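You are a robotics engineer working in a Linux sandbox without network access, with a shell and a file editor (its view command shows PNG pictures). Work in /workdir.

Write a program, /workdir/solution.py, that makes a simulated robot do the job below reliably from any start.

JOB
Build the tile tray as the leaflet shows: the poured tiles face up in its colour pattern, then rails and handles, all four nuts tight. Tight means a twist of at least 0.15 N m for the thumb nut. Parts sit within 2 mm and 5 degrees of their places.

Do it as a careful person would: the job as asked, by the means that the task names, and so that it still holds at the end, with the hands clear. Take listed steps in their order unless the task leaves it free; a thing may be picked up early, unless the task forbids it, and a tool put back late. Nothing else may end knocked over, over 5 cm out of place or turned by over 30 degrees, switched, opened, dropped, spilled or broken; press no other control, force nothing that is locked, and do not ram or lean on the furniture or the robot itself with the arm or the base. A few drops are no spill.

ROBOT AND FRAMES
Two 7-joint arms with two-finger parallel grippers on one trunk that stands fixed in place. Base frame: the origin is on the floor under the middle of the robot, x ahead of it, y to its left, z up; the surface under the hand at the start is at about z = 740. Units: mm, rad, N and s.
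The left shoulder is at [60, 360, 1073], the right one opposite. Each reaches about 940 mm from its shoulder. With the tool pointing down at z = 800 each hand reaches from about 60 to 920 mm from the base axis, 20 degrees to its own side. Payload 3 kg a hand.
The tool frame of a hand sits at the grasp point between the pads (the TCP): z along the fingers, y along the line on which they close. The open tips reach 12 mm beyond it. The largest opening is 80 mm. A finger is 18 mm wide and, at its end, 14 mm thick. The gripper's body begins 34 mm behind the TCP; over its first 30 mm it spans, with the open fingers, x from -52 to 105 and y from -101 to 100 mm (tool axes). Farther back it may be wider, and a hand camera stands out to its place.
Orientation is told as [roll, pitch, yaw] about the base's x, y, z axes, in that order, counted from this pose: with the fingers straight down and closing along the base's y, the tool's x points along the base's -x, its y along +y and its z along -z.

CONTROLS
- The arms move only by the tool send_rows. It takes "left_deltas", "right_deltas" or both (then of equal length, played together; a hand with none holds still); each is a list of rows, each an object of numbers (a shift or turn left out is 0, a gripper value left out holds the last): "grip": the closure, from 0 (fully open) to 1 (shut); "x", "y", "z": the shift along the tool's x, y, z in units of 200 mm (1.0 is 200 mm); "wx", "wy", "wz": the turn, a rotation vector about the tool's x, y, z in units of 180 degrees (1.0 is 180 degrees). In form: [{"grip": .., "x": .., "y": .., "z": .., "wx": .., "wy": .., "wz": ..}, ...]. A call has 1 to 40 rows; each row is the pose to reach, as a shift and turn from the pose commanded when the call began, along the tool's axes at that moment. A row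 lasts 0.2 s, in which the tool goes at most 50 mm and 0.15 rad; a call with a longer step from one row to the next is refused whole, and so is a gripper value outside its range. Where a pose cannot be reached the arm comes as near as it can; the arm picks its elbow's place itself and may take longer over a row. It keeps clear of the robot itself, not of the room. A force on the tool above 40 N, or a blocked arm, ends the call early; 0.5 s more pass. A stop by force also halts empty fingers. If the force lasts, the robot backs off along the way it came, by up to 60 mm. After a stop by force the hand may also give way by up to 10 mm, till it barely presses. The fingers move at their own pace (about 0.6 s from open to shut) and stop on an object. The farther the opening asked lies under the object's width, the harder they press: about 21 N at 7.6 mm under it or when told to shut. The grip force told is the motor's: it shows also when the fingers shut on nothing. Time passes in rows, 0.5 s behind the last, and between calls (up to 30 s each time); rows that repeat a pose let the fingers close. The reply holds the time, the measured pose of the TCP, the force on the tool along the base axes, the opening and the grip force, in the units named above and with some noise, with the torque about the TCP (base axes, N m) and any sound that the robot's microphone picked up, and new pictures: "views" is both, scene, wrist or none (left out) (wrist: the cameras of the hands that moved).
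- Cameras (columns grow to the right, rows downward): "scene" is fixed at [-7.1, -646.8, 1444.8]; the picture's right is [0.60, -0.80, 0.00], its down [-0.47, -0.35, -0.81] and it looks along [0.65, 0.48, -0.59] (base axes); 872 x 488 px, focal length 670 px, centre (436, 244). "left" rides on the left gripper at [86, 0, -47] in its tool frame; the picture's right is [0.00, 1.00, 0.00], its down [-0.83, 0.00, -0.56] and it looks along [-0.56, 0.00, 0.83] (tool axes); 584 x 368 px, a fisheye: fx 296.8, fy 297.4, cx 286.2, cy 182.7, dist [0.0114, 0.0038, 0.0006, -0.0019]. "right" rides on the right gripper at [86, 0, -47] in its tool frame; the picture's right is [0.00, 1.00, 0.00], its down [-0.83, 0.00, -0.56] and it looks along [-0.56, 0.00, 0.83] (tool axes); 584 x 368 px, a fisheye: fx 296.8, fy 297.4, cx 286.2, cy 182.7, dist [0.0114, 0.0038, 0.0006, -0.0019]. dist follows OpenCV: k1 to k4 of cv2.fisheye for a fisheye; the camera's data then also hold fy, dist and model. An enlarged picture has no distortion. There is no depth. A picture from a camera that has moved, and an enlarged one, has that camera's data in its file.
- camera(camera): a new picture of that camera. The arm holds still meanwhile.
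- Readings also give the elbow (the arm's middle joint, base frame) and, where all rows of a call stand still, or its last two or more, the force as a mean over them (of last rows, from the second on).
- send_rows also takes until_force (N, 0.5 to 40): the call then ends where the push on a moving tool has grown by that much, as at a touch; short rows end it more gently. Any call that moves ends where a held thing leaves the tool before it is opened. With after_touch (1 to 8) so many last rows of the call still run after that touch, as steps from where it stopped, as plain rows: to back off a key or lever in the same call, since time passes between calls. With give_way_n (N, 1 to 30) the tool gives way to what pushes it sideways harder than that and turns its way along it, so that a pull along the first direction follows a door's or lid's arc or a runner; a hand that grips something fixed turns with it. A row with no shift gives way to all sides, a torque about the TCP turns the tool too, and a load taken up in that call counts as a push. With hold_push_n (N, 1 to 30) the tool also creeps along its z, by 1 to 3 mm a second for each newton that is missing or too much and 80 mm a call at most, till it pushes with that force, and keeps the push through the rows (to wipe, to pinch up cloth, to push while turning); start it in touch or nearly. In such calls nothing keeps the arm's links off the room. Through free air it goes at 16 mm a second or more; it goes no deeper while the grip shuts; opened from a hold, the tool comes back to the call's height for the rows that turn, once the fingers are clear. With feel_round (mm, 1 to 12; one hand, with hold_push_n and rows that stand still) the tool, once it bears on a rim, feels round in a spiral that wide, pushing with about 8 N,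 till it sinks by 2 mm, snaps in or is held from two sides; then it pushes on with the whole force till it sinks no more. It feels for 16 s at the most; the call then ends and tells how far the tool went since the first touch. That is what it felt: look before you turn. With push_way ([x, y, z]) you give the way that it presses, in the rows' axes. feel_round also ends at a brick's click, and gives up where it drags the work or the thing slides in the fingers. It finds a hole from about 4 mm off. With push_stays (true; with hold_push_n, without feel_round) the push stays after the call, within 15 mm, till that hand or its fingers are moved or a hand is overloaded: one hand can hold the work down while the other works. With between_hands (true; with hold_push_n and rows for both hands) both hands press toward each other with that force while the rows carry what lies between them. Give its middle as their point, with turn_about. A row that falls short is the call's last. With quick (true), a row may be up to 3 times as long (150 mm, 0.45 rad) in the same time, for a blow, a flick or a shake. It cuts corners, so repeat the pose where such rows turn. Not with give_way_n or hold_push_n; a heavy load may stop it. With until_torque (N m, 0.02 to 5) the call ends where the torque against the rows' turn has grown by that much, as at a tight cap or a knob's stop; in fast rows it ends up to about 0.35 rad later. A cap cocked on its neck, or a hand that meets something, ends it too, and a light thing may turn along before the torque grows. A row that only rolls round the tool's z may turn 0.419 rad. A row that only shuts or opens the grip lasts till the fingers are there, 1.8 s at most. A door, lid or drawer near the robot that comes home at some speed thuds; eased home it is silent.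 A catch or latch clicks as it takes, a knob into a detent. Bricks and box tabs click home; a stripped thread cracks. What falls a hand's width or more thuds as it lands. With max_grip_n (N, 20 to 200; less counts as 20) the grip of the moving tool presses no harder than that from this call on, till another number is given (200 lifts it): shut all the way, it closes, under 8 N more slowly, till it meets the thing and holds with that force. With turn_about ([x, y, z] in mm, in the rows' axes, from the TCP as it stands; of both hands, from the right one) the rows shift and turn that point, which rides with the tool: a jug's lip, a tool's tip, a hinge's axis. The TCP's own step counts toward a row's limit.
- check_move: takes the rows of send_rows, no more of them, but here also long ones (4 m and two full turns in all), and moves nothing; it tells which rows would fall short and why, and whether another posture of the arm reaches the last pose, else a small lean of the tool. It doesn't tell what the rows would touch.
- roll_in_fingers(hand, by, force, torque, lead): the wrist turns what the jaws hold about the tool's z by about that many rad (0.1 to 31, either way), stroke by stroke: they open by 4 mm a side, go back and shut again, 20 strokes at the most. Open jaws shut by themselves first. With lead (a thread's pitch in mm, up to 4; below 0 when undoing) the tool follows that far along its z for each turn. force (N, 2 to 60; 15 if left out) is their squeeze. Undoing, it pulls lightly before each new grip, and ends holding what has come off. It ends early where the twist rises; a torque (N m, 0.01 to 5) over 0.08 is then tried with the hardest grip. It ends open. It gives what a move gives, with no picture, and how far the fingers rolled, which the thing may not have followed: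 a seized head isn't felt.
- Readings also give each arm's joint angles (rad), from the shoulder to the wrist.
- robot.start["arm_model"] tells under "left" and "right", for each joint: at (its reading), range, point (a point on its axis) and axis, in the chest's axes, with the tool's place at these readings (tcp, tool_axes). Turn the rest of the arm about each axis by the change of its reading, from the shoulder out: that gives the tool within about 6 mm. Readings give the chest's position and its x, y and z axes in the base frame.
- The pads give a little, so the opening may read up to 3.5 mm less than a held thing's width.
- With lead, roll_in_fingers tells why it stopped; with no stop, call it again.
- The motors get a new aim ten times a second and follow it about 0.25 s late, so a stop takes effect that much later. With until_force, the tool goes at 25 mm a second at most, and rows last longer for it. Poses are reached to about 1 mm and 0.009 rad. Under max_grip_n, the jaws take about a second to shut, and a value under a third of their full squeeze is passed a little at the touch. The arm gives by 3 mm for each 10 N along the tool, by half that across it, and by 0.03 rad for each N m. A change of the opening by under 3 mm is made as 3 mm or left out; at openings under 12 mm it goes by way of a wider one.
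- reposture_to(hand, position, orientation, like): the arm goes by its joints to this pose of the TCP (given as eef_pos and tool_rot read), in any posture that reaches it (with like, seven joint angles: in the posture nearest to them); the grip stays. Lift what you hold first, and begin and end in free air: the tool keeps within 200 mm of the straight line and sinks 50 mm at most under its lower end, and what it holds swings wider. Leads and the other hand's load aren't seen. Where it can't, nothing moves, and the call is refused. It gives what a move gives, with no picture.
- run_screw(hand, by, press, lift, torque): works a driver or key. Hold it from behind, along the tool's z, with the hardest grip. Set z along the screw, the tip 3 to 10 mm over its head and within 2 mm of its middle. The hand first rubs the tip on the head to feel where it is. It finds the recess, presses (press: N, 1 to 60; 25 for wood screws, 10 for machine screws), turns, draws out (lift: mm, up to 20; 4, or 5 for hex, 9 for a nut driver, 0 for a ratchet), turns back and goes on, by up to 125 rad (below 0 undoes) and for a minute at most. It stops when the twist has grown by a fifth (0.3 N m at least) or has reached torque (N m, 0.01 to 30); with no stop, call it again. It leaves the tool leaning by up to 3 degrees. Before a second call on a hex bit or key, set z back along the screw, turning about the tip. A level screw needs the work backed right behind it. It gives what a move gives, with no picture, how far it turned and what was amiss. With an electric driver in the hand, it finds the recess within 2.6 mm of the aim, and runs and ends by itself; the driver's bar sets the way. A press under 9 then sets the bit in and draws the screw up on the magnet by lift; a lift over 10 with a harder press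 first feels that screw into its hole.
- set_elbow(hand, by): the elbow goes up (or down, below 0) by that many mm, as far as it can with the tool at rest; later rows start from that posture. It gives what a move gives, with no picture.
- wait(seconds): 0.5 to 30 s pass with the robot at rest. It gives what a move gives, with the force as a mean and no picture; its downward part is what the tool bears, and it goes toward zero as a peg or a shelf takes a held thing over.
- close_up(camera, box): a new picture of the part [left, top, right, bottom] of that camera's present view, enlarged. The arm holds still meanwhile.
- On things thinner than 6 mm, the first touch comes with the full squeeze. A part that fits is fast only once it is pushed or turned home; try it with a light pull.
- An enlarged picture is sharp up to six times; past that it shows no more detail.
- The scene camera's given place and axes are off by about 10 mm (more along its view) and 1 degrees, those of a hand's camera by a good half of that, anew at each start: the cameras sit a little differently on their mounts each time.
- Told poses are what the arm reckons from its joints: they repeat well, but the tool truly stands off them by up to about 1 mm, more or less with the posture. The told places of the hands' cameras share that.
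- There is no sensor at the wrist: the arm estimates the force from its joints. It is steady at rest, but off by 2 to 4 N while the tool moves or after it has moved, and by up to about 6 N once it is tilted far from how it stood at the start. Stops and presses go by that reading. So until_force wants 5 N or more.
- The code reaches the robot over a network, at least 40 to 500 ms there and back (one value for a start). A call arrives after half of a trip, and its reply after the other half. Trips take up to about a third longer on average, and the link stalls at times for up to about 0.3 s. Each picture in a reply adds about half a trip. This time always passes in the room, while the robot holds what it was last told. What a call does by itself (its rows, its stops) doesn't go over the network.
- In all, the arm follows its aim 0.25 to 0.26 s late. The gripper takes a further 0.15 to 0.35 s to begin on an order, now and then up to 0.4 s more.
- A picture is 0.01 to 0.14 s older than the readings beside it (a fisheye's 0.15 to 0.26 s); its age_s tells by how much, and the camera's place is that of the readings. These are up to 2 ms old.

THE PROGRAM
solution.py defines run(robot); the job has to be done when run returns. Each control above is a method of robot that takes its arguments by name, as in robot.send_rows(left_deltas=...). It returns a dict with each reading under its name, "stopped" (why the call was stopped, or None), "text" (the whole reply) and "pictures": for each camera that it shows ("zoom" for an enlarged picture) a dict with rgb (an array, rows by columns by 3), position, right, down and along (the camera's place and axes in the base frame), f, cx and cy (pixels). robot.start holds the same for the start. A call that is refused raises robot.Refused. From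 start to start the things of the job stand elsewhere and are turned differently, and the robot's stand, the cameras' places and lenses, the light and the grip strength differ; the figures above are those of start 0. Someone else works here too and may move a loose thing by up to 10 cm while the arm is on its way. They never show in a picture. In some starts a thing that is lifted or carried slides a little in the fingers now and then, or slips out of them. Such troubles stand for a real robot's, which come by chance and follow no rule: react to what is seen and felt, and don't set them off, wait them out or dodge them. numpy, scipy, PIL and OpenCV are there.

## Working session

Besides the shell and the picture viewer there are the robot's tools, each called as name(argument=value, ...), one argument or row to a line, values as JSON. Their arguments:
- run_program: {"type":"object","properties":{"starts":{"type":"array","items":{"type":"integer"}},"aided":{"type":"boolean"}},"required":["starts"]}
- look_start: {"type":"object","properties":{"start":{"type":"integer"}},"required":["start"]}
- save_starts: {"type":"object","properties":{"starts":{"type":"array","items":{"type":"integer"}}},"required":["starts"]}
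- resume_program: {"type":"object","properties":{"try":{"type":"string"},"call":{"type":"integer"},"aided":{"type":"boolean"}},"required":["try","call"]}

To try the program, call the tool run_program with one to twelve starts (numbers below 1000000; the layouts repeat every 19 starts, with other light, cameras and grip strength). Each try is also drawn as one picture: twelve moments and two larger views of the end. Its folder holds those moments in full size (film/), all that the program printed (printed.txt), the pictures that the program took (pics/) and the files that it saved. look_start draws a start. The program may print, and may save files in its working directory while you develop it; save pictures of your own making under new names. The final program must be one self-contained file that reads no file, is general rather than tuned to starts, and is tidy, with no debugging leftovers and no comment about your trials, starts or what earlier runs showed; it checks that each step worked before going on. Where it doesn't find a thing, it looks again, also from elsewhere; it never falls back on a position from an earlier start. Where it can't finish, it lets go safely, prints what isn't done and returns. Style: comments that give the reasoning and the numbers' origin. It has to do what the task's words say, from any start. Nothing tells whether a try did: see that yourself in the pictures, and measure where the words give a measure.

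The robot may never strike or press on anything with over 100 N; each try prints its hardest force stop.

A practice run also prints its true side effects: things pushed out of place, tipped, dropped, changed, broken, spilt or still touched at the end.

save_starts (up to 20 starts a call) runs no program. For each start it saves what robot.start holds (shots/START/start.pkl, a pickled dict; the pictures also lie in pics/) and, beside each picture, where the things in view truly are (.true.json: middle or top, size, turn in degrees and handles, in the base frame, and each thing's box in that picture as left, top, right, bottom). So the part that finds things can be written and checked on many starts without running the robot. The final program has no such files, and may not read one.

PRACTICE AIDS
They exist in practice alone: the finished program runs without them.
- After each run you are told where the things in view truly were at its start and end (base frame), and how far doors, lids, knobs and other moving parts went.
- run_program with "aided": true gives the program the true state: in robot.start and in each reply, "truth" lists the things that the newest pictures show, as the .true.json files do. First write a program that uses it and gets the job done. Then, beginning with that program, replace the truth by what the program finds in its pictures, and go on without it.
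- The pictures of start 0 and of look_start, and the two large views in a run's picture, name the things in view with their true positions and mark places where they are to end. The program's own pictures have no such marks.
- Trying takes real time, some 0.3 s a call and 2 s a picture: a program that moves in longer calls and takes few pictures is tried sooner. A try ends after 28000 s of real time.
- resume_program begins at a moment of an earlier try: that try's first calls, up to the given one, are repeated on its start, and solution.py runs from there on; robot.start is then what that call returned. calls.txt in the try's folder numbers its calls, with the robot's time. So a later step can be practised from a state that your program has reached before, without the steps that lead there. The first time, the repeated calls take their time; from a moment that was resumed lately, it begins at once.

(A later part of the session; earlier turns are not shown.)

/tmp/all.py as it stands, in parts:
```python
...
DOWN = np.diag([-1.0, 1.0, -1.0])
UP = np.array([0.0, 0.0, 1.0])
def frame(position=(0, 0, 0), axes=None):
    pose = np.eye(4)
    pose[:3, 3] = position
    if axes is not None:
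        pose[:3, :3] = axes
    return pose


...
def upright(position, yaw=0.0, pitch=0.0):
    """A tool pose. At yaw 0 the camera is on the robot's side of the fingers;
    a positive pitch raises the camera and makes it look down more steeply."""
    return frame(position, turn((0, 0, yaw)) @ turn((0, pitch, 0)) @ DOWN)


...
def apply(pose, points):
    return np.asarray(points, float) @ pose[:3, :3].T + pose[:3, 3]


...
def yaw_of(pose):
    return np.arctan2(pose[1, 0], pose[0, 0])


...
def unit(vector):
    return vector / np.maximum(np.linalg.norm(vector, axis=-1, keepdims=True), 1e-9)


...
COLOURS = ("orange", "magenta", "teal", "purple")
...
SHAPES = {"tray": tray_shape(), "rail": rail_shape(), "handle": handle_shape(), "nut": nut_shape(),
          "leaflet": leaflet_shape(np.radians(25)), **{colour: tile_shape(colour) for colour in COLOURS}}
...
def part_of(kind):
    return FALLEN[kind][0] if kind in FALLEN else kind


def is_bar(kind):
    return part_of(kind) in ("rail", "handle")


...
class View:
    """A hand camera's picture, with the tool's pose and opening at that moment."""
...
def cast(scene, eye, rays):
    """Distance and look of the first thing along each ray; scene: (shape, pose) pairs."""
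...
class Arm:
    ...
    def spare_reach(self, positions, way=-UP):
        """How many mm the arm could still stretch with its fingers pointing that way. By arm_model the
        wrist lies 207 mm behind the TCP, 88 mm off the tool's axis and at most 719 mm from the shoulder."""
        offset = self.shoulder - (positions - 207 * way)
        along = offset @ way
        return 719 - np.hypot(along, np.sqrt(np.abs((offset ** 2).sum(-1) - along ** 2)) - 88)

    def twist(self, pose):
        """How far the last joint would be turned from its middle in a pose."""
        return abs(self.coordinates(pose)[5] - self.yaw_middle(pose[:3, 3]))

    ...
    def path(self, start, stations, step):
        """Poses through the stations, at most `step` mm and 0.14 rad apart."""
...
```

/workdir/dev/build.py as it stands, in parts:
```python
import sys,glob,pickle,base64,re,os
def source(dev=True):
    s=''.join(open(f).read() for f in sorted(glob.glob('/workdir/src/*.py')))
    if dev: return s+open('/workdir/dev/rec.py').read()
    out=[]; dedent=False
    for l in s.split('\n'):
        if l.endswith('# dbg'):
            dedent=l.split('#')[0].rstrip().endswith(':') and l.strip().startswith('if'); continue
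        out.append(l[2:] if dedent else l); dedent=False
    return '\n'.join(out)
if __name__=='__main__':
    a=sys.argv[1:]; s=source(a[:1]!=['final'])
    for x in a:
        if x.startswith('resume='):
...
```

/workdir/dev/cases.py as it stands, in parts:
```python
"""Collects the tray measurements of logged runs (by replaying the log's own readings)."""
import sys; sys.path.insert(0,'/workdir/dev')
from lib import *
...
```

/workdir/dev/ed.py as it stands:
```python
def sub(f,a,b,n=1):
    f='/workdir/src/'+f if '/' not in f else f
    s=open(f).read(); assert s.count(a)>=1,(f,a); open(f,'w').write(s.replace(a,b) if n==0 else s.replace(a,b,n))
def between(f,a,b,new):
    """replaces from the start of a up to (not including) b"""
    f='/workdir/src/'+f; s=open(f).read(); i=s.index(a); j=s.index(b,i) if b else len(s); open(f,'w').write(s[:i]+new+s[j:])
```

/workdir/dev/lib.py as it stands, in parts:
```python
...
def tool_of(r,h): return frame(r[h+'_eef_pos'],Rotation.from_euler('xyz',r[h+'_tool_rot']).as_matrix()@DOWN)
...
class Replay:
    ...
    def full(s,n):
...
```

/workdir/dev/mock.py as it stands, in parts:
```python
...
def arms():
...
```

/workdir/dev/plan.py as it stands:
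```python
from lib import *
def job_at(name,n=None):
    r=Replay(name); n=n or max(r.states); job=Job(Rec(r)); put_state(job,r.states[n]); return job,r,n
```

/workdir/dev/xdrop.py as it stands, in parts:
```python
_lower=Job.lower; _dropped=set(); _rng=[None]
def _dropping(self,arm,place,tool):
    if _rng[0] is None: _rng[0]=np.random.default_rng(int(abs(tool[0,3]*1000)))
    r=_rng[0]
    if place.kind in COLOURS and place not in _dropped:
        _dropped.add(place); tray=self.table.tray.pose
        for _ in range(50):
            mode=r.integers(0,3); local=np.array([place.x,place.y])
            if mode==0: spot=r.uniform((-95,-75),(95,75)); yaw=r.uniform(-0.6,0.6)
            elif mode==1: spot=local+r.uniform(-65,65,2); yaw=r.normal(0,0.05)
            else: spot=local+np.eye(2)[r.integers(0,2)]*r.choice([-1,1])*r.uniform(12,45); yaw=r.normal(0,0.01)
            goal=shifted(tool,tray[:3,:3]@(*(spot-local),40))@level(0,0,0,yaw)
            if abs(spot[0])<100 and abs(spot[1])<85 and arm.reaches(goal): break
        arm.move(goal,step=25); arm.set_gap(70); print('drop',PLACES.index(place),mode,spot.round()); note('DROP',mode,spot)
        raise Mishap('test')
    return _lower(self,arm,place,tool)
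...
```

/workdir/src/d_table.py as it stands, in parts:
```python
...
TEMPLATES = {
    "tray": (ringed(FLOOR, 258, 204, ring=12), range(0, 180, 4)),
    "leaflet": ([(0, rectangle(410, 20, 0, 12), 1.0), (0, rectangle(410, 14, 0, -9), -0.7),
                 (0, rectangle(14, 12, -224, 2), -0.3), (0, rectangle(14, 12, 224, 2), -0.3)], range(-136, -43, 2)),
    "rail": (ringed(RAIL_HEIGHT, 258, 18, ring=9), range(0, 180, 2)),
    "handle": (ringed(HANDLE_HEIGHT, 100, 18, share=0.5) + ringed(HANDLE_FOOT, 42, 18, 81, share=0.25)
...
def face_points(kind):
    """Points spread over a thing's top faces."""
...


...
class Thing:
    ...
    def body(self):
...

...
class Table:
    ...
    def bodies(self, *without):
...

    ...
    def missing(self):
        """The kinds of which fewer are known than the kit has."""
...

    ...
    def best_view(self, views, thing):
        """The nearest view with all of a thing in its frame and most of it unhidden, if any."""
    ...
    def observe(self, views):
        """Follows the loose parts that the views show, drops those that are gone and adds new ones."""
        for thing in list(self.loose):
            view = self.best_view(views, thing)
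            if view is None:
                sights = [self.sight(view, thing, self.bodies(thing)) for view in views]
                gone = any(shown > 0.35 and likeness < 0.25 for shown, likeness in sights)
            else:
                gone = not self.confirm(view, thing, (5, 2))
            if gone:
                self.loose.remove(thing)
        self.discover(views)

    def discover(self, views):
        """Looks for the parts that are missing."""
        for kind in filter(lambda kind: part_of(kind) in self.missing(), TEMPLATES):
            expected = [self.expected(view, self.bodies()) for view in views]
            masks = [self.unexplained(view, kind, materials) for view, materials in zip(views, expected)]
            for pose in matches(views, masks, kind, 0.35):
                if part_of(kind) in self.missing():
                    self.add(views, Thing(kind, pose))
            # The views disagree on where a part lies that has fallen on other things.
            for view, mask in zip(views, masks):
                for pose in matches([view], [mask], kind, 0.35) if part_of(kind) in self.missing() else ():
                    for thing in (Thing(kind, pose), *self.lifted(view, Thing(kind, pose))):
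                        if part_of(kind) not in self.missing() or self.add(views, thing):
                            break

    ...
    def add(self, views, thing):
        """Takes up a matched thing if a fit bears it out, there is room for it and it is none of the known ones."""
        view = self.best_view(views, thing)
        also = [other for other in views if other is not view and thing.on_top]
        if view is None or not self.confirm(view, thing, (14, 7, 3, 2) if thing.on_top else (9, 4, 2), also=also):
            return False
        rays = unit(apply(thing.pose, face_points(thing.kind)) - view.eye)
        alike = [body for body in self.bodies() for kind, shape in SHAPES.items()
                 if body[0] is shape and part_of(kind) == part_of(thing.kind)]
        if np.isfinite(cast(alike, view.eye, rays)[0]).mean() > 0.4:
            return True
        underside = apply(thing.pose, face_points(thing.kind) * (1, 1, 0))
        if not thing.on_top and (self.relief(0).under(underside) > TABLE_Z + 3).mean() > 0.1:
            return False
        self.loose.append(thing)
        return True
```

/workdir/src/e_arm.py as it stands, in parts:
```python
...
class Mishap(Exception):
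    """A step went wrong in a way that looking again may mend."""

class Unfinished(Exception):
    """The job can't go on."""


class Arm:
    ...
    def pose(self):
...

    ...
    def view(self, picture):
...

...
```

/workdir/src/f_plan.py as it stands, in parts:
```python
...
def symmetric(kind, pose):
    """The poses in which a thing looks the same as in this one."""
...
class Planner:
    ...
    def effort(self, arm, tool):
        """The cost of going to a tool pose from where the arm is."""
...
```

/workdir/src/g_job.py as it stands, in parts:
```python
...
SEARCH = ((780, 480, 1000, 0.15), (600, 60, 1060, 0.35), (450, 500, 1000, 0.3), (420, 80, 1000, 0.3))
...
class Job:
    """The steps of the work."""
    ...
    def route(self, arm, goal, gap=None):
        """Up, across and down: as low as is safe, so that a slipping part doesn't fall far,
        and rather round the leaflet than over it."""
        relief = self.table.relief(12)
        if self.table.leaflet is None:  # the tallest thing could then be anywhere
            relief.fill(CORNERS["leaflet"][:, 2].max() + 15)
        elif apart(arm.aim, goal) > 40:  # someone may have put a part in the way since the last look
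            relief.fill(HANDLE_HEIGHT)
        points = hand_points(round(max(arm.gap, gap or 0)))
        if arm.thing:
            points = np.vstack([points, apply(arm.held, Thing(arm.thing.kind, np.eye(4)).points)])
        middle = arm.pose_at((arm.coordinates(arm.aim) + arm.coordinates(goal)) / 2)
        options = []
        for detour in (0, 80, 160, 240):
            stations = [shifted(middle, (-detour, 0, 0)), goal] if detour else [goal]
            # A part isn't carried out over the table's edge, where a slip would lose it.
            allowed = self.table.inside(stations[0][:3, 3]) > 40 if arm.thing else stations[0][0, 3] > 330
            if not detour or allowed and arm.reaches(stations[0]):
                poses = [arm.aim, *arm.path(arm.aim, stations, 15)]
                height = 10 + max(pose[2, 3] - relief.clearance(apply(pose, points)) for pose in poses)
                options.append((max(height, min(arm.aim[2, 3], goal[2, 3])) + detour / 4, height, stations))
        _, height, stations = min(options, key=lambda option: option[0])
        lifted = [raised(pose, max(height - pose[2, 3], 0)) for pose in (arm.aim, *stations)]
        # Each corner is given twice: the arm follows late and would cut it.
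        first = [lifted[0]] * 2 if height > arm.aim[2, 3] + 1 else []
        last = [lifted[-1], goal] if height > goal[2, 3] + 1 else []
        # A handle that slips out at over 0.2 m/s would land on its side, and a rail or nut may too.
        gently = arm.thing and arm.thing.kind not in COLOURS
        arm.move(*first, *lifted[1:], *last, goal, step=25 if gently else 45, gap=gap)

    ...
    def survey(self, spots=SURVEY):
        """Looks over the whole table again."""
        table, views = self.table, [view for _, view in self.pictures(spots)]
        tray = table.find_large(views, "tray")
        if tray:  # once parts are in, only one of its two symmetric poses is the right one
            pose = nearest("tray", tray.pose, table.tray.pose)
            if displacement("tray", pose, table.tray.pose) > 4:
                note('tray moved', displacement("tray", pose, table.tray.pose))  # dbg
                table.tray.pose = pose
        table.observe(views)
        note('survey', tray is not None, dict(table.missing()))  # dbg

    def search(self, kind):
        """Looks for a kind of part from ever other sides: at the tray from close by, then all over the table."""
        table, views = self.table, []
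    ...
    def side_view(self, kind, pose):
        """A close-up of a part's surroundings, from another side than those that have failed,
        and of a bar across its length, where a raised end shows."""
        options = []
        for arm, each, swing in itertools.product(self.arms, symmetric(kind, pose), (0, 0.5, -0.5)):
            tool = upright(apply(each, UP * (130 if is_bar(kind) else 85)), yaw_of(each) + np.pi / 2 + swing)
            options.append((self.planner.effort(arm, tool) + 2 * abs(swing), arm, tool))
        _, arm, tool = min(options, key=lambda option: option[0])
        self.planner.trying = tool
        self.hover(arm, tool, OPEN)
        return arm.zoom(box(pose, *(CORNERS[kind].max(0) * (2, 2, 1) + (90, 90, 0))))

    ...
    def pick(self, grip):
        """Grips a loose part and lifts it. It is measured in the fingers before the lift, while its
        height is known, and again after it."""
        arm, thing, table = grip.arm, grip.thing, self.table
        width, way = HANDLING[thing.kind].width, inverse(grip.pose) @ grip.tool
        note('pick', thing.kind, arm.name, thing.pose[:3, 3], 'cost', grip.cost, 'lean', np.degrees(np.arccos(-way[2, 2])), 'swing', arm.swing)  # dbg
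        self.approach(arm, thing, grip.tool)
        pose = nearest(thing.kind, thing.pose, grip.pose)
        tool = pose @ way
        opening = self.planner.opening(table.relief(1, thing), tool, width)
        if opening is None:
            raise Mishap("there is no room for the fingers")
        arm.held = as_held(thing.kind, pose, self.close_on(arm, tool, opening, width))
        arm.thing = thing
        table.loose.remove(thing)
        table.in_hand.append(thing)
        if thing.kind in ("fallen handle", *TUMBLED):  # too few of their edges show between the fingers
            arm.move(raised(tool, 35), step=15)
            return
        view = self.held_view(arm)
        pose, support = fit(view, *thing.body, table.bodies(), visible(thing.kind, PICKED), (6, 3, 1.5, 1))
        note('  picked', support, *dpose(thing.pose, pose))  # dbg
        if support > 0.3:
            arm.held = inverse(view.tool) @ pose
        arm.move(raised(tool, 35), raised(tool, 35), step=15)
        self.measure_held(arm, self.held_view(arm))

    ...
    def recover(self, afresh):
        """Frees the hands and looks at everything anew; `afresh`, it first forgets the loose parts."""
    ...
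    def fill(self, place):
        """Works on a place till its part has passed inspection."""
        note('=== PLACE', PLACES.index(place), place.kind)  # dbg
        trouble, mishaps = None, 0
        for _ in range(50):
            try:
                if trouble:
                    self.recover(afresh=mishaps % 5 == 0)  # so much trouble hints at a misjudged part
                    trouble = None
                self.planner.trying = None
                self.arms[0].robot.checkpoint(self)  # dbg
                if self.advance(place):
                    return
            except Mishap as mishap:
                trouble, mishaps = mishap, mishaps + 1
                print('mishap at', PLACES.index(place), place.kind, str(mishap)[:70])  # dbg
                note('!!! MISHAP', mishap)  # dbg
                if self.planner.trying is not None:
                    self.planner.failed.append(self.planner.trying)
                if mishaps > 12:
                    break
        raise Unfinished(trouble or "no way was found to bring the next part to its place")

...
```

```bash
cd /workdir; cat > /tmp/t.py <<'EOF'
from plan import *
job,r,n=job_at('053_start344',969)
for k in (971,990):
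    a,kw,rep=r.log[k]; print(rep['left_joint angles'],rep['left_elbow'],rep['stopped']); print([l for l in rep['text'].split('\n') if not l.startswith(('left_','right_','chest'))])
    print(kw['left_deltas'][-3:])
    prev=[j for j in range(k) if j in r.log and not isinstance(r.log[j][2],str) and 'left_eef_pos' in r.log[j][2]][-1]
    print(r.log[prev][2]['left_joint angles'],r.log[prev][2]['left_eef_pos'])
th=[x for x in job.table.loose if x.on_top][0]
arm=job.arms[0]
for a,each,swing in itertools.product(job.arms, symmetric('teal', th.pose), (0, 0.5, -0.5)):
    tool = upright(apply(each, UP * 85), yaw_of(each) + np.pi / 2 + swing)
    print(a.name,tool[:3,3],'%.2f'%yaw_of(tool@frame((0,0,0),DOWN)),'%.1f'%a.spare_reach(tool[:3,3]),'%.2f'%a.twist(tool),job.planner.effort(a,tool))
print(r.log[0][2].get('arm_model',{}).get('left'))
EOF
dev/py /tmp/t.py 2>&1 | cut -c1-900
```

```text
[0.356, 1.374, 0.34, 0.452, -0.342, 1.339, -3.018] [355.0, 221.0, 1059.1] None
['time_s: 1537.7', 'left hand out of reach, approached as far as the arm can: row 26 (row 26: the arm is stretched; short by 4.0 mm and 0.017 rad)', "left joints allow a turn about the tool's z of: [0.524, -5.236]"]
[{'x': -0.7529070116530227, 'y': -2.651485554004013, 'z': 1.1510848583697493, 'wx': 0.0003213785068011362, 'wy': -0.00021107567871299802, 'wz': -0.8717489107086197, 'grip': 0.0}, {'x': -0.7818649736396776, 'y': -2.7534657676195518, 'z': 1.195357352922432, 'wx': 0.00030718985147733805, 'wy': -0.0002331839879916001, 'wz': -0.8283546414258329, 'grip': 0.0}, {'x': -0.7818649736396776, 'y': -2.7534657676195513, 'z': 1.195357352922432, 'wx': 0.00030718985147733805, 'wy': -0.0002331839879916001, 'wz': -0.8283546414258329, 'grip': 0.0}]
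[-0.082, 0.185, -0.234, 1.84, 0.047, 1.127, -0.335] [638.9, 539.7, 1069.1]
[0.332, 1.401, 0.489, 0.415, -0.489, 1.368, -2.995] [353.8, 218.2, 1054.0] None
['time_s: 1579.6', 'left hand out of reach, approached as far as the arm can: row 26 (row 26: the arm is stretched; short by 5.0 mm and 0.017 rad)', "left joints allow a turn about the tool's z of: [0.698, -5.061]"]
[{'x': -0.7470270170466558, 'y': -2.6640278102590877, 'z': 1.140368008946043, 'wx': 0.0012702227200568617, 'wy': 0.0019232975899876952, 'wz': -0.8706545964264291, 'grip': 0.0}, {'x': -0.775758825394604, 'y': -2.7664904183459758, 'z': 1.1842283169824293, 'wx': 0.0014026927591139935, 'wy': 0.001837859282772328, 'wz': -0.8272183564586331, 'grip': 0.0}, {'x': -0.775758825394604, 'y': -2.7664904183459758, 'z': 1.1842283169824293, 'wx': 0.0014026927591139935, 'wy': 0.001837859282772328, 'wz': -0.8272183564586331, 'grip': 0.0}]
[-0.29, 0.18, -0.009, 1.838, -0.003, 1.124, -0.295] [640.5, 539.3, 1070.2]
left [795.77 -10.89 830.81] 2.60 -17.8 2.43 inf
left [795.77 -10.89 830.81] 3.10 -17.8 1.93 inf
left [795.77 -10.89 830.81] 2.10 -17.8 2.93 inf
left [795.77 -10.89 830.81] -2.19 -17.8 0.94 inf
left [795.77 -10.89 830.81] -1.69 -17.8 0.44 inf
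left [795.77 -10.89 830.81] -2.69 -17.8 1.44 inf
left [795.77 -10.89 830.81] -0.54 -17.8 0.71 inf
left [795.77 -10.89 830.81] -0.04 -17.8 1.21 inf
left [795.77 -10.89 830.81] -1.04 -17.8 0.21 inf
left [795.77 -10.89 830.81] 0.95 -17.8 2.20 inf
left [795.77 -10.89 830.81] 1.45 -17.8 2.70 inf
left [795.77 -10.89 830.81] 0.45 -17.8 1.70 inf
right [795.77 -10.89 830.81] 2.60 -8.2 1.37 inf
right [795.77 -10.89 830.81] 3.10 -8.2 1.87 inf
right [795.77 -10.89 830.81] 2.10 -8.2 0.87 inf
right [795.77 -10.89 830.81] -2.19 -8.2 2.86 inf
right [795.77 -10.89 830.81] -1.69 -8.2 2.92 inf
right [795.77 -10.89 830.81] -2.69 -8.2 2.36 inf
right [795.77 -10.89 830.81] -0.54 -8.2 1.77 inf
right [795.77 -10.89 830.81] -0.04 -8.2 1.27 inf
right [795.77 -10.89 830.81] -1.04 -8.2 2.27 inf
right [795.77 -10.89 830.81] 0.95 -8.2 0.28 inf
right [795.77 -10.89 830.81] 1.45 -8.2 0.22 inf
right [795.77 -10.89 830.81] 0.45 -8.2 0.78 inf
{'at': [0.04782, 0.05096, 0.0576, 2.06944, -0.00332, 1.02329, 0.10699], 'range': [[-2.86234, 2.86234], [-1.72788, 1.72788], [-2.86234, 2.86234], [0.10472, 3.03687], [-2.86234, 2.86234], [-0.57596, 3.12414], [-3.64774, 2.07694]], 'point': [[60.0, 360.0, 0.0], [60.0, 360.0, 0.0], [76.1, 359.2, 315.6], [158.0, 350.6, 311.4], [526.5, 311.2, 181.1], [526.5, 311.2, 181.1], [613.8, 301.8, 73.9]], 'axis': [[0.0, 0.0, -1.0], [0.0478, 0.9989, 0.0], [-0.051, 0.0024, -0.9987], [0.1051, 0.9945, -0.0029], [-0.8478, 0.0911, 0.5224], [0.1069, 0.9943, -0.0001], [0.0022, -0.0002, 1.0]], 'slides': [False, False, False, False, False, False, False], 'tcp': [613.5, 301.9, -26.1], 'tool_axes': [[-1.0, 0.0001, 0.0022], [0.0001, 1.0, 0.0002], [-0.0022, 0.0002, -1.0]]}
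```

```bash
cd /workdir; n=$(grep -n "no teal part" runs/053_start352/trace.txt | head -1 | cut -d: -f1); sed -n "$((n-70)),$((n))p" runs/053_start352/trace.txt | cut -c1-110 | grep "close_up\|##"; sed -n '/    def look/,$p' src/e_arm.py; sed -n '/^def fit/,$p' src/c_camera.py; grep -n "ON_TOP\|^CLOSE\|^ON_TABLE" src/c_camera.py
```

```text
## survey True {'teal': 1}
976 close_up camer=left box=[55, 0, 532, 368] (1.2)
978 close_up camer=left box=[88, 0, 513, 368] (0.9)
981 close_up camer=right box=[97, 0, 522, 330] (1.0)
983 close_up camer=right box=[28, 0, 494, 335] (1.0)
##     confirm teal [680.95 163.51 760.31] 0.03 0.79 1.00 1.00
## survey True {'teal': 1}
## checkpoint 1000 real 1541
1002 close_up camer=left box=[55, 0, 532, 368] (1.0)
1004 close_up camer=left box=[89, 0, 516, 368] (1.1)
1007 close_up camer=right box=[97, 0, 521, 327] (1.0)
1009 close_up camer=right box=[28, 0, 495, 335] (1.0)
##     confirm teal [681.14 163.26 760.09] 0.03 0.81 1.00 1.00
## survey True {'teal': 1}
## !!! MISHAP no teal part is to be seen
    def look(self):
        """The camera's whole picture, in which a held part counts as part of the hand."""
        view = self.view(self.call("camera", camera=self.name)["pictures"][self.name])
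        if self.thing:
            view.hand.append((masking_shape(self.thing.kind), self.thing.pose))
        return view

    def zoom(self, points):
        """An enlarged picture that shows these points."""
        lens = self.view(self.lens)
        pixels = lens.project(points)
        low, high = np.maximum(pixels.min(0) - 4, 0), np.minimum(pixels.max(0) + 4, lens.size)
        if (high - low).min() < 20:
            low, high = np.zeros(2), lens.size
        box = [int(value) for value in (*low, *high)]
        return self.view(self.call("close_up", camera=self.name, box=box)["pictures"]["zoom"])

    def vantage(self, point, distance, swing=0.0, pitch=0.25, aside=0.0):
        """A tool pose whose camera looks at a point, `swing` off the line from the shoulder.
        Where that is out of reach it looks more flatly, and so from nearer to the robot."""
        for flatter in np.arange(0, 0.8, 0.08):
            tool = upright((0, 0, 0), self.azimuth(point) + swing * (1 - flatter), pitch - flatter)
            camera = tool @ self.mount
            tool = shifted(tool, point - apply(camera, (aside, 0, distance)))
            if self.spare_reach(tool[:3, 3], tool[:3, 2]) > 15:
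                break
        return tool
def fit(view, shape, pose, around=(), freedom=ON_TABLE, spans=(4.0, 1.5), also=()):
    """Moves a shape onto its edges in a view (and `also` in further ones), searching `spans` (mm)
    round it in turn. Returns the pose and the share of the expected edge that was found."""
    basis = np.diag(freedom)[np.flatnonzero(freedom)]
    first, total = pose, np.zeros(len(basis))
    for span in spans:
        outlines = [Outline(each, shape, pose, around) for each in (view, *also)]
        outlines = [outline for outline in outlines if len(outline) >= 8]
        if not outlines:
            return pose, 0.0
        slopes = []
        for outline in outlines:
            outline.search(span)
            slopes.append(np.column_stack([outline.shift(nudged(first, (total + 1e-3 * e) @ basis)) / 1e-3
                                           for e in np.eye(len(basis))]))
        step = np.zeros(len(basis))
        for share in np.repeat(np.linspace(0, 1, 7), 2):  # from a wide pull to a narrow one
            stiffness, force = np.eye(len(basis)), -total
            for outline, slope in zip(outlines, slopes):
                target, weight = outline.pull(slope @ step, share)
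                stiffness, force = stiffness + slope.T * weight @ slope, force + slope.T * weight @ target
            step = np.linalg.solve(stiffness, force)
        total = total + step
        pose = nudged(first, total @ basis)
    return pose, float(np.concatenate([outline.support(pose) for outline in outlines]).mean())
205:ON_TABLE = np.array([20, 20, 0, 0, 0, 0.4])
206:CLOSE = np.array([20, 20, 0.7, 0, 0, 0.4])     # a close-up also shows the arm's error in height
207:ON_TOP = np.array([20, 20, 8, 0.35, 0.2, 0.4])  # a part that lies on other things
```

```bash
cd /workdir; cat > /tmp/t.py <<'EOF'
import glob,re,os
tot=0; drops=0; ontray=0
for d in sorted(glob.glob('/workdir/runs/0[2-5]*_start*')):
    f=d+'/trace.txt'
    if not os.path.exists(f) or d.split('/')[-1][:3] in('053','052'): continue
    L=open(f).read().split('\n')
    if not any(l.startswith('## === PLACE 0 ') for l in L) or not any(l.startswith('## === PLACE 12 ') for l in L): continue
    if any('DROP' in l for l in L): continue
    tot+=1; place=0
    for i,l in enumerate(L):
        if l.startswith('## === PLACE'): place=int(l.split()[3])
        if 'MISHAP' in l and 'held thing left' in l and place<12:
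            drops+=1
            nxt=[x for x in L[i:i+60] if x.startswith('##')]
            j=next((k for k,x in enumerate(nxt) if 'checkpoint' in x),len(nxt))
            if any('confirm' in x for x in nxt[:j]): ontray+=1; print(d.split('/')[-1],place,[x for x in nxt[:j] if 'confirm' in x][-1][6:])
print(tot,drops,ontray)
EOF
python3 /tmp/t.py
```

```text
022_start139 11  confirm orange [703.99  62.52 745.76] 0.03 1.00 1.00 0.94
051_start352 0  confirm orange [582.69 244.84 752.52] 0.10 0.90 1.00 0.92
051_start352 8  confirm purple [592.66 138.25 761.95] 0.18 0.88 1.00 0.94
051_start354 0  confirm orange [607.46   8.22 757.47] 0.06 0.70 1.00 0.96
051_start356 3  confirm purple [552.21 104.   768.41] 0.02 0.92 1.00 0.94
49 21 5
```

```bash
cd /workdir; cat > /tmp/e.py <<'EOF'
import sys; sys.path.insert(0,'/workdir/dev')
from ed import *
between('g_job.py','''        options = []
        for arm, each, swing in itertools.product(self.arms, symmetric(kind, pose)''','''        _, arm, tool = min(options''','''        spot, options = pose[:3, 3] + UP * (130 if is_bar(kind) else 85), []
        for arm, each, swing, nearer in itertools.product(self.arms, symmetric(kind, pose), (0, 0.5, -0.5), (0, 0.07, 0.14)):
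            tool = upright(spot + nearer * (arm.shoulder - spot), yaw_of(each) + np.pi / 2 + swing)
            options.append((self.planner.effort(arm, tool) + 2 * abs(swing) + 40 * nearer, arm, tool))
''')
between('d_table.py','''        rays = unit(apply(thing.pose, face_points(thing.kind)) - view.eye)
        alike''','''        underside = apply(''','''        sights = apply(thing.pose, face_points(thing.kind)) - view.eye
        alike = [body for body in self.bodies() for kind, shape in SHAPES.items()
                 if body[0] is shape and part_of(kind) == part_of(thing.kind)]
        # It takes several views to tell a thing from a like one right under it.
        behind = cast(alike, view.eye, unit(sights))[0] - np.linalg.norm(sights, axis=1)
        if (behind < (6 if also else np.inf)).mean() > 0.4:
            return True
''')
sub('d_table.py','''    def discover(self, views):
        """Looks for the parts that are missing."""
        for kind in filter(lambda kind: part_of(kind) in self.missing(), TEMPLATES):
            expected = [self.expected(view, self.bodies()) for view in views]
''','''    def discover(self, views, on_alike=False):
        """Looks for the parts that are missing; with `on_alike`, also on top of known ones of their kind."""
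        for kind in filter(lambda kind: part_of(kind) in self.missing(), TEMPLATES):
            known = [body for body in self.bodies() if not (on_alike and body[0] is SHAPES[kind])]
            expected = [self.expected(view, known) for view in views]
''')
sub('g_job.py','''                table.observe(views)
        if table.missing()[kind]:
            self.survey(SEARCH)
''','''                table.observe(views)
        if table.missing()[kind]:
            self.survey(SEARCH)
        table.discover(views, on_alike=True)
''')
sub('e_arm.py','''class Unfinished(Exception):''','''class Misjudged(Mishap):
    """A closer look has shown that a plan won't do. That look is the best basis for the next one."""


class Unfinished(Exception):''')
sub('g_job.py','''raise Mishap("there is no room for the fingers")''','''raise Misjudged("there is no room for the fingers")''')
sub('g_job.py','''                if trouble:
                    self.recover(afresh=mishaps % 5 == 0)  # so much trouble hints at a misjudged part
                    trouble = None
''','''                if trouble and not isinstance(trouble, Misjudged):
                    self.recover(afresh=mishaps % 5 == 0)  # so much trouble hints at a mistaken part
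                trouble = None
''')
sub('g_job.py','''np.degrees(np.arccos(-way[2, 2])), 'swing\'''','''np.degrees(np.arccos(min(1, -way[2, 2]))), 'swing\'''')
EOF
python3 /tmp/e.py; for r in 341 352; do grep -n -B7 "no longer" runs/053_start$r/trace.txt | cut -c1-150 | grep -v "^--" | grep "##\|camera" ; done | head -50
```

```text
317-## pick teal left [580.84 190.76 759.65] cost 0.25 lean nan swing 0.02
322-229 camera camer=left (1.2)
323-##     confirm teal [582.51 191.16 757.75] 0.25 0.96 1.00 0.96
324:## !!! MISHAP a part is no longer where it was: {'handle': 1}
344-## pick teal left [580.85 190.39 759.12] cost 0.00 lean 0.00 swing 0.27
349-250 camera camer=left (1.1)
350-##     confirm teal [582.39 191.33 757.82] 0.25 0.97 1.00 0.96
351:## !!! MISHAP a part is no longer where it was: {'handle': 1}
131-## checkpoint 98 real 127
132-## tray move [656. 180. 740.] 4.90 []
134-100 camera camer=right (1.0)
135:## !!! MISHAP a part is no longer where it was: {'teal': 1}
759-## pick teal left [677.98 155.25 757.75] cost 0.00 lean nan swing 0.27
764-542 camera camer=left (1.0)
765-##     confirm teal [679.55 154.98 756.53] 0.01 0.93 1.00 0.96
766:## !!! MISHAP a part is no longer where it was: {'magenta': 1}
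788-## pick teal left [678.92 154.5  754.09] cost 0.25 lean nan swing 0.09
793-564 camera camer=left (1.0)
794-##     confirm teal [679.34 155.02 756.75] 0.01 0.91 1.00 1.00
795:## !!! MISHAP a part is no longer where it was: {'magenta': 1}
815-## pick teal left [679.05 154.72 754.29] cost 0.27 lean nan swing 0.09
820-585 camera camer=left (1.0)
821-##     confirm teal [679.19 156.05 756.27] 0.01 0.95 1.00 1.00
822:## !!! MISHAP a part is no longer where it was: {'magenta': 1}
1221-## checkpoint 863 real 1328
1222-## pick purple left [619.56  -0.04 740.  ] cost 0.43 lean 0.00 swing 0.30
1224-865 camera camer=left (0.9)
1225:## !!! MISHAP a part is no longer where it was: {'nut': 1}
```

```bash
cd /workdir; cat > /tmp/e.py <<'EOF'
import sys; sys.path.insert(0,'/workdir/dev')
from ed import *
sub('d_table.py','''        for thing in list(self.loose):
            view = self.best_view(views, thing)
''','''        for thing in list(self.loose):
            # One flat view may miss a far part, which even a shift by 10 cm leaves out of the hand's way.
            if len(views) == 1 and np.linalg.norm(thing.points - views[0].tool[:3, 3], axis=1).min() > 280:
                continue
            view = self.best_view(views, thing)
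''')
sub('g_job.py','''        spot, options = pose[:3, 3] + UP * (130 if is_bar(kind) else 85), []
        for arm, each, swing, nearer in itertools.product(self.arms, symmetric(kind, pose), (0, 0.5, -0.5), (0, 0.07, 0.14)):
            tool = upright(spot + nearer * (arm.shoulder - spot), yaw_of(each) + np.pi / 2 + swing)
            options.append((self.planner.effort(arm, tool) + 2 * abs(swing) + 40 * nearer, arm, tool))
''','''        spot, options = pose[:3, 3] + UP * (130 if is_bar(kind) else 85), []
        for arm, each, swing in itertools.product(self.arms, symmetric(kind, pose), (0, 0.5, -0.5)):
            short = max(15 - arm.spare_reach(spot), 0)  # of a spot at the end of its reach, the hand stays back
            tool = upright(spot + 1.2 * short * unit(arm.shoulder - spot), yaw_of(each) + np.pi / 2 + swing)
            options.append((self.planner.effort(arm, tool) + 2 * abs(swing) + short / 15, arm, tool))
''')
EOF
python3 /tmp/e.py
cat > /tmp/t.py <<'EOF'
from plan import *
import time
job,r,n=job_at('053_start344',969)
arm=job.arms[0]
for spot in ([795,-10,830],[900,300,830],[980,400,830],[900,0,880]):
    spot=np.array(spot,float); short=max(15-arm.spare_reach(spot),0); p=spot+1.2*short*unit(arm.shoulder-spot); print(short,p,arm.spare_reach(p))
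job,r,n=job_at('053_start352',1000); t=job.table
def vw(n):
    R={}
    for k,(a,kw,rep) in sorted(r.log.items()):
        if k<=n and not isinstance(rep,str): R.update(rep)
    h=r.log[n][1]['camera']; a=job.arms[h=='right']
    return View(r.full(n)['pictures']['zoom'],tool_of(R,h),a.mount,R[h+'_finger_gap'],a.green)
views=[vw(n) for n in (1002,1004,1007,1009)]
L=list(t.loose)
for flag in (False,True):
    t.loose=list(L); t0=time.time(); t.discover(views,flag); print(flag,t.missing(),time.time()-t0,[(x.kind,x.pose[:3,3]) for x in t.loose if x not in L])
EOF
dev/py /tmp/t.py
```

```text
31.75730680868753 [762.35   6.43 840.79] 20.217615472121793
50.99889865426417 [841.35 304.19 846.97] 23.39916196087688
129.64682496860962 [829.72 393.47 869.69] 36.54780471975721
122.01142365233318 [768.33  56.43 910.25] 34.92841396074891
False Counter({'teal': 1}) 0.33051109313964844 []
##     confirm teal [678.1  232.27 753.22] 0.06 0.92 1.00 1.00
##     confirm teal [681.1  163.7  761.63] 0.03 0.90 1.00 1.00
True Counter() 0.5679657459259033 [('teal', array([681.1 , 163.7 , 761.63]))]
```

```bash
cd /workdir; cat > /tmp/e.py <<'EOF'
import sys; sys.path.insert(0,'/workdir/dev')
from ed import *
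sub('d_table.py','''    def discover(self, views, on_alike=False):
        """Looks for the parts that are missing; with `on_alike`, also on top of known ones of their kind."""
''','''    def discover(self, views, stacked=None):
        """Looks for the parts that are missing; for a tile of the colour `stacked` also on top of like ones."""
''')
sub('d_table.py','''if not (on_alike and body[0] is SHAPES[kind])]''','''if body[0] is not SHAPES.get(stacked)]''')
sub('d_table.py','''        # It takes several views to tell a thing from a like one right under it.
''','''        # It takes several views to tell a tile from a like one 8 mm under it.
''')
sub('d_table.py','''(6 if also else np.inf)''','''(6 if also and thing.kind in COLOURS else np.inf)''')
sub('g_job.py','''        table.discover(views, on_alike=True)
''','''        if table.missing()[kind] and kind in COLOURS:
            table.discover(views, stacked=kind)
''')
sub('/workdir/dev/xdrop.py','''            goal=shifted''','''            like=[p for p in self.table.built if p.kind==place.kind]
            if like and r.random()<LIKE: p=like[r.integers(len(like))]; mode=3; spot=np.array([p.x,p.y])+r.uniform(-14,14,2); yaw=r.normal(0,0.25)
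            goal=shifted''')
sub('/workdir/dev/xdrop.py','''_lower=Job.lower;''','''LIKE=0.5; _lower=Job.lower;''')
EOF
python3 /tmp/e.py; python3 dev/build.py with=dev/xdrop.py stop=12
```

```text
(no output)
```

run_program(
  starts=[352,344,355,357],
)

```text
start 352: the program ran to its end; ended at 1558 s after 1164 calls; force stops 0; side effects: none; picture: runs/054_start352/film.png
truly, at the start (base frame, mm): tray base middle [758.0, 77.0, 760.0], turned -152.0 degrees; poured tile middle [826.0, 492.0, 744.0], turned -57.0 degrees; poured tile middle [814.0, 612.0, 744.0], turned -128.0 degrees; poured tile middle [674.0, 286.0, 744.0], turned 141.0 degrees; poured tile middle [720.0, 532.0, 744.0], turned 114.0 degrees; poured tile middle [569.0, 464.0, 744.0], turned -73.0 degrees; poured tile middle [578.0, 342.0, 744.0], turned 42.0 degrees; poured tile middle [772.0, 295.0, 744.0], turned 37.0 degrees; poured tile middle [547.0, 214.0, 744.0], turned 115.0 degrees; poured tile middle [547.0, 105.0, 744.0], turned -64.0 degrees; poured tile middle [903.0, 306.0, 744.0], turned -101.0 degrees; poured tile middle [630.0, 551.0, 744.0], turned -15.0 degrees; poured tile middle [659.0, 448.0, 744.0], turned -141.0 degrees; side rail middle [543.0, -107.0, 748.0], turned 88.0 degrees; tray handle middle [848.0, -404.0, 758.0], turned 75.0 degrees; side rail middle [757.0, -167.0, 748.0], turned 175.0 degrees
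truly, at the end (base frame, mm): tray base middle [669.0, 198.0, 760.0], turned -176.0 degrees; poured tile middle [752.0, 152.0, 756.0], turned 95.0 degrees; poured tile middle [699.0, 148.0, 756.0], turned 94.0 degrees; poured tile middle [695.0, 200.0, 756.0], turned 95.0 degrees; poured tile middle [744.0, 258.0, 756.0], turned -85.0 degrees; poured tile middle [589.0, 192.0, 756.0], turned -86.0 degrees; poured tile middle [691.0, 254.0, 756.0], turned -85.0 degrees; poured tile middle [642.0, 197.0, 756.0], turned -85.0 degrees; poured tile middle [638.0, 250.0, 756.0], turned 4.0 degrees; poured tile middle [593.0, 139.0, 756.0], turned 94.0 degrees; poured tile middle [646.0, 143.0, 756.0], turned 4.0 degrees; poured tile middle [748.0, 205.0, 756.0], turned 5.0 degrees; poured tile middle [585.0, 245.0, 756.0], turned 5.0 degrees; side rail middle [543.0, -107.0, 748.0], turned 88.0 degrees; tray handle middle [848.0, -404.0, 758.0], turned 75.0 degrees; side rail middle [757.0, -167.0, 748.0], turned 175.0 degrees
drop 0 1 [-82.  -6.]
mishap at 0 orange test
drop 1 2 [-46.  53.]
mishap at 1 magenta test
drop 2 1 [81.  2.]
mishap at 2 teal test
mishap at 2 teal there is no room for the fingers
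drop 3 2 [53. 53.]
mishap at 3 purple test
drop 4 0 [-35. -24.]
mishap at 4 magenta test
drop 5 0 [-44.  -6.]
mishap at 5 teal test
mishap at 5 teal there is no room for the fingers
drop 6 3 [19. 55.]
mishap at 6 teal test
drop 7 2 [ 80. -23.]
mishap at 7 magenta test
mishap at 7 magenta there is no room for the fingers
drop 8 1 [-90. -51.]
mishap at 8 purple test
drop 9 2 [-26.  -8.]
mishap at 9 teal test
drop 10 3 [-91.   2.]
mishap at 10 magenta test
mishap at 11 orange stopped in row 7 (left hand): the held thing left the tool; the comman
drop 11 0 [10. 18.]
mishap at 11 orange test
mishap at 11 orange the part won't go into its place
Not finished: told to stop. Still to be mounted: {'rail': 2, 'handle': 2, 'nut': 4}
Traceback (most recent call last):
  File "solution.py", line 2328, in run
    job.fill(places[0])
    ~~~~~~~~^^^^^^^^^^^
  File "solution.py", line 2292, in fill
    self.arms[0].robot.checkpoint(self)  # dbg
    ~~~~~~~~~~~~~~~~~~~~~~~~~~~~~^^^^^^
  File "solution.py", line 2375, in checkpoint
    if STOP_AFTER and PLACES.index(s.place)>=STOP_AFTER: raise Unfinished('told to stop')
                                                         ^^^^^^^^^^^^^^^^^^^^^^^^^^^^^^^^
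<run_path>.Unfinished: told to stop

start 344: the program ran to its end; ended at 1950 s after 1191 calls; force stops 0; side effects: none; picture: runs/054_start344/film.png
truly, at the start (base frame, mm): tray base middle [703.0, -39.0, 760.0], turned -91.0 degrees; poured tile middle [887.0, 285.0, 744.0], turned 128.0 degrees; poured tile middle [719.0, 400.0, 744.0], turned 64.0 degrees; poured tile middle [756.0, 500.0, 744.0], turned -53.0 degrees; poured tile middle [597.0, 393.0, 744.0], turned 144.0 degrees; poured tile middle [669.0, 161.0, 744.0], turned -157.0 degrees; poured tile middle [570.0, 279.0, 744.0], turned 101.0 degrees; poured tile middle [878.0, -87.0, 744.0], turned 31.0 degrees; poured tile middle [648.0, 295.0, 744.0], turned -154.0 degrees; poured tile middle [881.0, 374.0, 744.0], turned 96.0 degrees; poured tile middle [754.0, 288.0, 744.0], turned 164.0 degrees; poured tile middle [632.0, 539.0, 744.0], turned 52.0 degrees; poured tile middle [871.0, 203.0, 744.0], turned 159.0 degrees; side rail middle [725.0, -200.0, 748.0], turned 0.0 degrees; tray handle middle [683.0, -312.0, 758.0], turned -91.0 degrees; side rail middle [761.0, -252.0, 748.0], turned 2.0 degrees
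truly, at the end (base frame, mm): tray base middle [653.0, -19.0, 760.0], turned -91.0 degrees; poured tile middle [707.0, 60.0, 756.0], turned 89.0 degrees; poured tile middle [654.0, 61.0, 756.0], turned 89.0 degrees; poured tile middle [652.0, -46.0, 756.0], turned 179.0 degrees; poured tile middle [601.0, 62.0, 756.0], turned 89.0 degrees; poured tile middle [599.0, -44.0, 756.0], turned 179.0 degrees; poured tile middle [600.0, 9.0, 756.0], turned -1.0 degrees; poured tile middle [705.0, -46.0, 756.0], turned 89.0 degrees; poured tile middle [651.0, -98.0, 756.0], turned 89.0 degrees; poured tile middle [704.0, -99.0, 756.0], turned -1.0 degrees; poured tile middle [653.0, 7.0, 756.0], turned -91.0 degrees; poured tile middle [706.0, 7.0, 756.0], turned -1.0 degrees; poured tile middle [598.0, -97.0, 756.0], turned -1.0 degrees; side rail middle [725.0, -200.0, 748.0], turned 0.0 degrees; tray handle middle [683.0, -312.0, 758.0], turned -91.0 degrees; side rail middle [761.0, -252.0, 748.0], turned 2.0 degrees
drop 0 1 [-36.  44.]
mishap at 0 orange test
drop 1 1 [-53.  65.]
mishap at 1 magenta test
drop 2 1 [ 6. 61.]
mishap at 2 teal test
drop 3 0 [48.  8.]
mishap at 3 purple test
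drop 4 1 [-40. -31.]
mishap at 4 magenta test
mishap at 4 magenta the part doesn't show clearly from close by
drop 5 3 [35. 67.]
mishap at 5 teal test
drop 6 3 [38. 62.]
mishap at 6 teal test
mishap at 6 teal the part doesn't show in the fingers
drop 7 3 [-93. -12.]
mishap at 7 magenta test
drop 8 3 [70. 66.]
mishap at 8 purple test
drop 9 3 [35. 40.]
mishap at 9 teal test
mishap at 9 teal there is no room for the fingers
drop 10 3 [75. -4.]
mishap at 10 magenta test
drop 11 3 [-89.  49.]
mishap at 11 orange test
mishap at 11 orange the part doesn't show clearly from close by
Not finished: told to stop. Still to be mounted: {'rail': 2, 'handle': 2, 'nut': 4}
Traceback (most recent call last):
  File "solution.py", line 2328, in run
    job.fill(places[0])
    ~~~~~~~~^^^^^^^^^^^
  File "solution.py", line 2292, in fill
    self.arms[0].robot.checkpoint(self)  # dbg
    ~~~~~~~~~~~~~~~~~~~~~~~~~~~~~^^^^^^
  File "solution.py", line 2375, in checkpoint
    if STOP_AFTER and PLACES.index(s.place)>=STOP_AFTER: raise Unfinished('told to stop')
                                                         ^^^^^^^^^^^^^^^^^^^^^^^^^^^^^^^^
<run_path>.Unfinished: told to stop

start 355: the program ran to its end; ended at 1765 s after 1071 calls; force stops 1, the hardest at 40 N; side effects: none; picture: runs/054_start355/film.png
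truly, at the start (base frame, mm): tray base middle [552.0, 18.0, 760.0], turned -92.0 degrees; poured tile middle [527.0, 243.0, 744.0], turned -2.0 degrees; poured tile middle [386.0, 541.0, 744.0], turned -159.0 degrees; poured tile middle [417.0, 282.0, 744.0], turned 81.0 degrees; poured tile middle [604.0, 274.0, 744.0], turned -115.0 degrees; poured tile middle [536.0, 448.0, 744.0], turned -157.0 degrees; poured tile middle [372.0, 446.0, 744.0], turned -79.0 degrees; poured tile middle [387.0, 46.0, 744.0], turned 57.0 degrees; poured tile middle [595.0, 359.0, 744.0], turned 164.0 degrees; poured tile middle [651.0, 516.0, 744.0], turned 179.0 degrees; poured tile middle [381.0, 186.0, 744.0], turned 177.0 degrees; poured tile middle [441.0, 437.0, 744.0], turned 88.0 degrees; poured tile middle [814.0, 380.0, 744.0], turned 124.0 degrees; side rail middle [606.0, -410.0, 748.0], turned 162.0 degrees; tray handle middle [518.0, -261.0, 758.0], turned -81.0 degrees; side rail middle [487.0, -212.0, 748.0], turned 0.0 degrees
truly, at the end (base frame, mm): tray base middle [478.0, -1.0, 760.0], turned -93.0 degrees; poured tile middle [421.0, -77.0, 756.0], turned 177.0 degrees; poured tile middle [533.0, 23.0, 756.0], turned 87.0 degrees; poured tile middle [530.0, -30.0, 756.0], turned 87.0 degrees; poured tile middle [526.0, -84.0, 756.0], turned -93.0 degrees; poured tile middle [424.0, -24.0, 756.0], turned 87.0 degrees; poured tile middle [477.0, -27.0, 756.0], turned -93.0 degrees; poured tile middle [479.0, 26.0, 756.0], turned -3.0 degrees; poured tile middle [474.0, -80.0, 756.0], turned 177.0 degrees; poured tile middle [429.0, 81.0, 756.0], turned 87.0 degrees; poured tile middle [426.0, 28.0, 756.0], turned -93.0 degrees; poured tile middle [482.0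, 78.0, 756.0], turned -3.0 degrees; poured tile middle [536.0, 76.0, 756.0], turned -2.0 degrees; side rail middle [606.0, -410.0, 748.0], turned 162.0 degrees; tray handle middle [518.0, -261.0, 758.0], turned -81.0 degrees; side rail middle [487.0, -212.0, 748.0], turned 0.0 degrees
drop 0 0 [-38. -44.]
mishap at 0 orange test
mishap at 0 orange the part doesn't show clearly from close by
mishap at 0 orange a part is no longer where it was: {'teal': 1}
drop 1 2 [-26.  84.]
mishap at 1 magenta test
drop 2 1 [65.  6.]
mishap at 2 teal test
drop 3 1 [23. 65.]
mishap at 3 purple test
mishap at 3 purple the part doesn't show in the fingers
drop 4 2 [-99.   0.]
mishap at 4 magenta test
drop 5 1 [ 12. -26.]
mishap at 5 teal test
mishap at 5 teal a part is no longer where it was: {'teal': 1}
drop 6 2 [-6.  0.]
mishap at 6 teal test
drop 7 3 [-92.   8.]
mishap at 7 magenta test
drop 8 3 [88. 58.]
mishap at 8 purple test
drop 9 3 [-27.  11.]
mishap at 9 teal test
drop 10 3 [75. -8.]
mishap at 10 magenta test
mishap at 10 magenta there is no room for the fingers
drop 11 0 [68. -9.]
mishap at 11 orange test
Not finished: told to stop. Still to be mounted: {'rail': 2, 'handle': 2, 'nut': 4}
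Traceback (most recent call last):
  File "solution.py", line 2328, in run
    job.fill(places[0])
    ~~~~~~~~^^^^^^^^^^^
  File "solution.py", line 2292, in fill
    self.arms[0].robot.checkpoint(self)  # dbg
    ~~~~~~~~~~~~~~~~~~~~~~~~~~~~~^^^^^^
  File "solution.py", line 2375, in checkpoint
    if STOP_AFTER and PLACES.index(s.place)>=STOP_AFTER: raise Unfinished('told to stop')
                                                         ^^^^^^^^^^^^^^^^^^^^^^^^^^^^^^^^
<run_path>.Unfinished: told to stop

start 357: the program ran to its end; ended at 1648 s after 971 calls; force stops 2, the hardest at 40 N; side effects: none; picture: runs/054_start357/film.png
truly, at the start (base frame, mm): tray base middle [645.0, -20.0, 760.0], turned -90.0 degrees; poured tile middle [599.0, 201.0, 744.0], turned -86.0 degrees; poured tile middle [546.0, 515.0, 744.0], turned -23.0 degrees; poured tile middle [783.0, 479.0, 744.0], turned 100.0 degrees; poured tile middle [508.0, 390.0, 744.0], turned 19.0 degrees; poured tile middle [791.0, 51.0, 744.0], turned -5.0 degrees; poured tile middle [480.0, 272.0, 744.0], turned -101.0 degrees; poured tile middle [469.0, 196.0, 744.0], turned -119.0 degrees; poured tile middle [639.0, 501.0, 744.0], turned 85.0 degrees; poured tile middle [922.0, 260.0, 744.0], turned 163.0 degrees; poured tile middle [467.0, 101.0, 744.0], turned -14.0 degrees; poured tile middle [630.0, 383.0, 744.0], turned -130.0 degrees; poured tile middle [698.0, 238.0, 744.0], turned -141.0 degrees; side rail middle [630.0, -189.0, 748.0], turned -175.0 degrees; tray handle middle [711.0, -297.0, 758.0], turned -84.0 degrees; side rail middle [625.0, -252.0, 748.0], turned 0.0 degrees
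truly, at the end (base frame, mm): tray base middle [645.0, -19.0, 760.0], turned -90.0 degrees; poured tile middle [592.0, -98.0, 756.0], turned 180.0 degrees; poured tile middle [592.0, -46.0, 756.0], turned 90.0 degrees; poured tile middle [646.0, -46.0, 756.0], turned 90.0 degrees; poured tile middle [592.0, 60.0, 756.0], turned -90.0 degrees; poured tile middle [699.0, 7.0, 756.0], turned 0.0 degrees; poured tile middle [699.0, -47.0, 756.0], turned 0.0 degrees; poured tile middle [645.0, 7.0, 756.0], turned -180.0 degrees; poured tile middle [645.0, 60.0, 756.0], turned -90.0 degrees; poured tile middle [698.0, -99.0, 756.0], turned 90.0 degrees; poured tile middle [592.0, 7.0, 756.0], turned 0.0 degrees; poured tile middle [645.0, -99.0, 756.0], turned -90.0 degrees; poured tile middle [699.0, 60.0, 756.0], turned -90.0 degrees; side rail middle [630.0, -189.0, 748.0], turned -175.0 degrees; tray handle middle [711.0, -297.0, 758.0], turned -84.0 degrees; side rail middle [625.0, -252.0, 748.0], turned 0.0 degrees
drop 0 0 [67. 51.]
mishap at 0 orange test
drop 1 0 [91. 29.]
mishap at 1 magenta test
drop 2 0 [ 16. -32.]
mishap at 2 teal test
mishap at 2 teal stopped in row 1 (right hand): the held thing left the tool; the comma
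drop 3 0 [60. 35.]
mishap at 3 purple test
drop 4 3 [-33.  63.]
mishap at 4 magenta test
drop 5 3 [18. 59.]
mishap at 5 teal test
drop 6 0 [56. -8.]
mishap at 6 teal test
drop 7 1 [57. 64.]
mishap at 7 magenta test
drop 8 2 [-58. -53.]
mishap at 8 purple test
drop 9 1 [ 20. -53.]
mishap at 9 teal test
mishap at 9 teal there is no room for the fingers
drop 10 3 [ 68. -11.]
mishap at 10 magenta test
drop 11 1 [92. -8.]
mishap at 11 orange test
Not finished: told to stop. Still to be mounted: {'rail': 2, 'handle': 2, 'nut': 4}
Traceback (most recent call last):
  File "solution.py", line 2328, in run
    job.fill(places[0])
    ~~~~~~~~^^^^^^^^^^^
  File "solution.py", line 2292, in fill
    self.arms[0].robot.checkpoint(self)  # dbg
    ~~~~~~~~~~~~~~~~~~~~~~~~~~~~~^^^^^^
  File "solution.py", line 2375, in checkpoint
    if STOP_AFTER and PLACES.index(s.place)>=STOP_AFTER: raise Unfinished('told to stop')
                                                         ^^^^^^^^^^^^^^^^^^^^^^^^^^^^^^^^
<run_path>.Unfinished: told to stop
```

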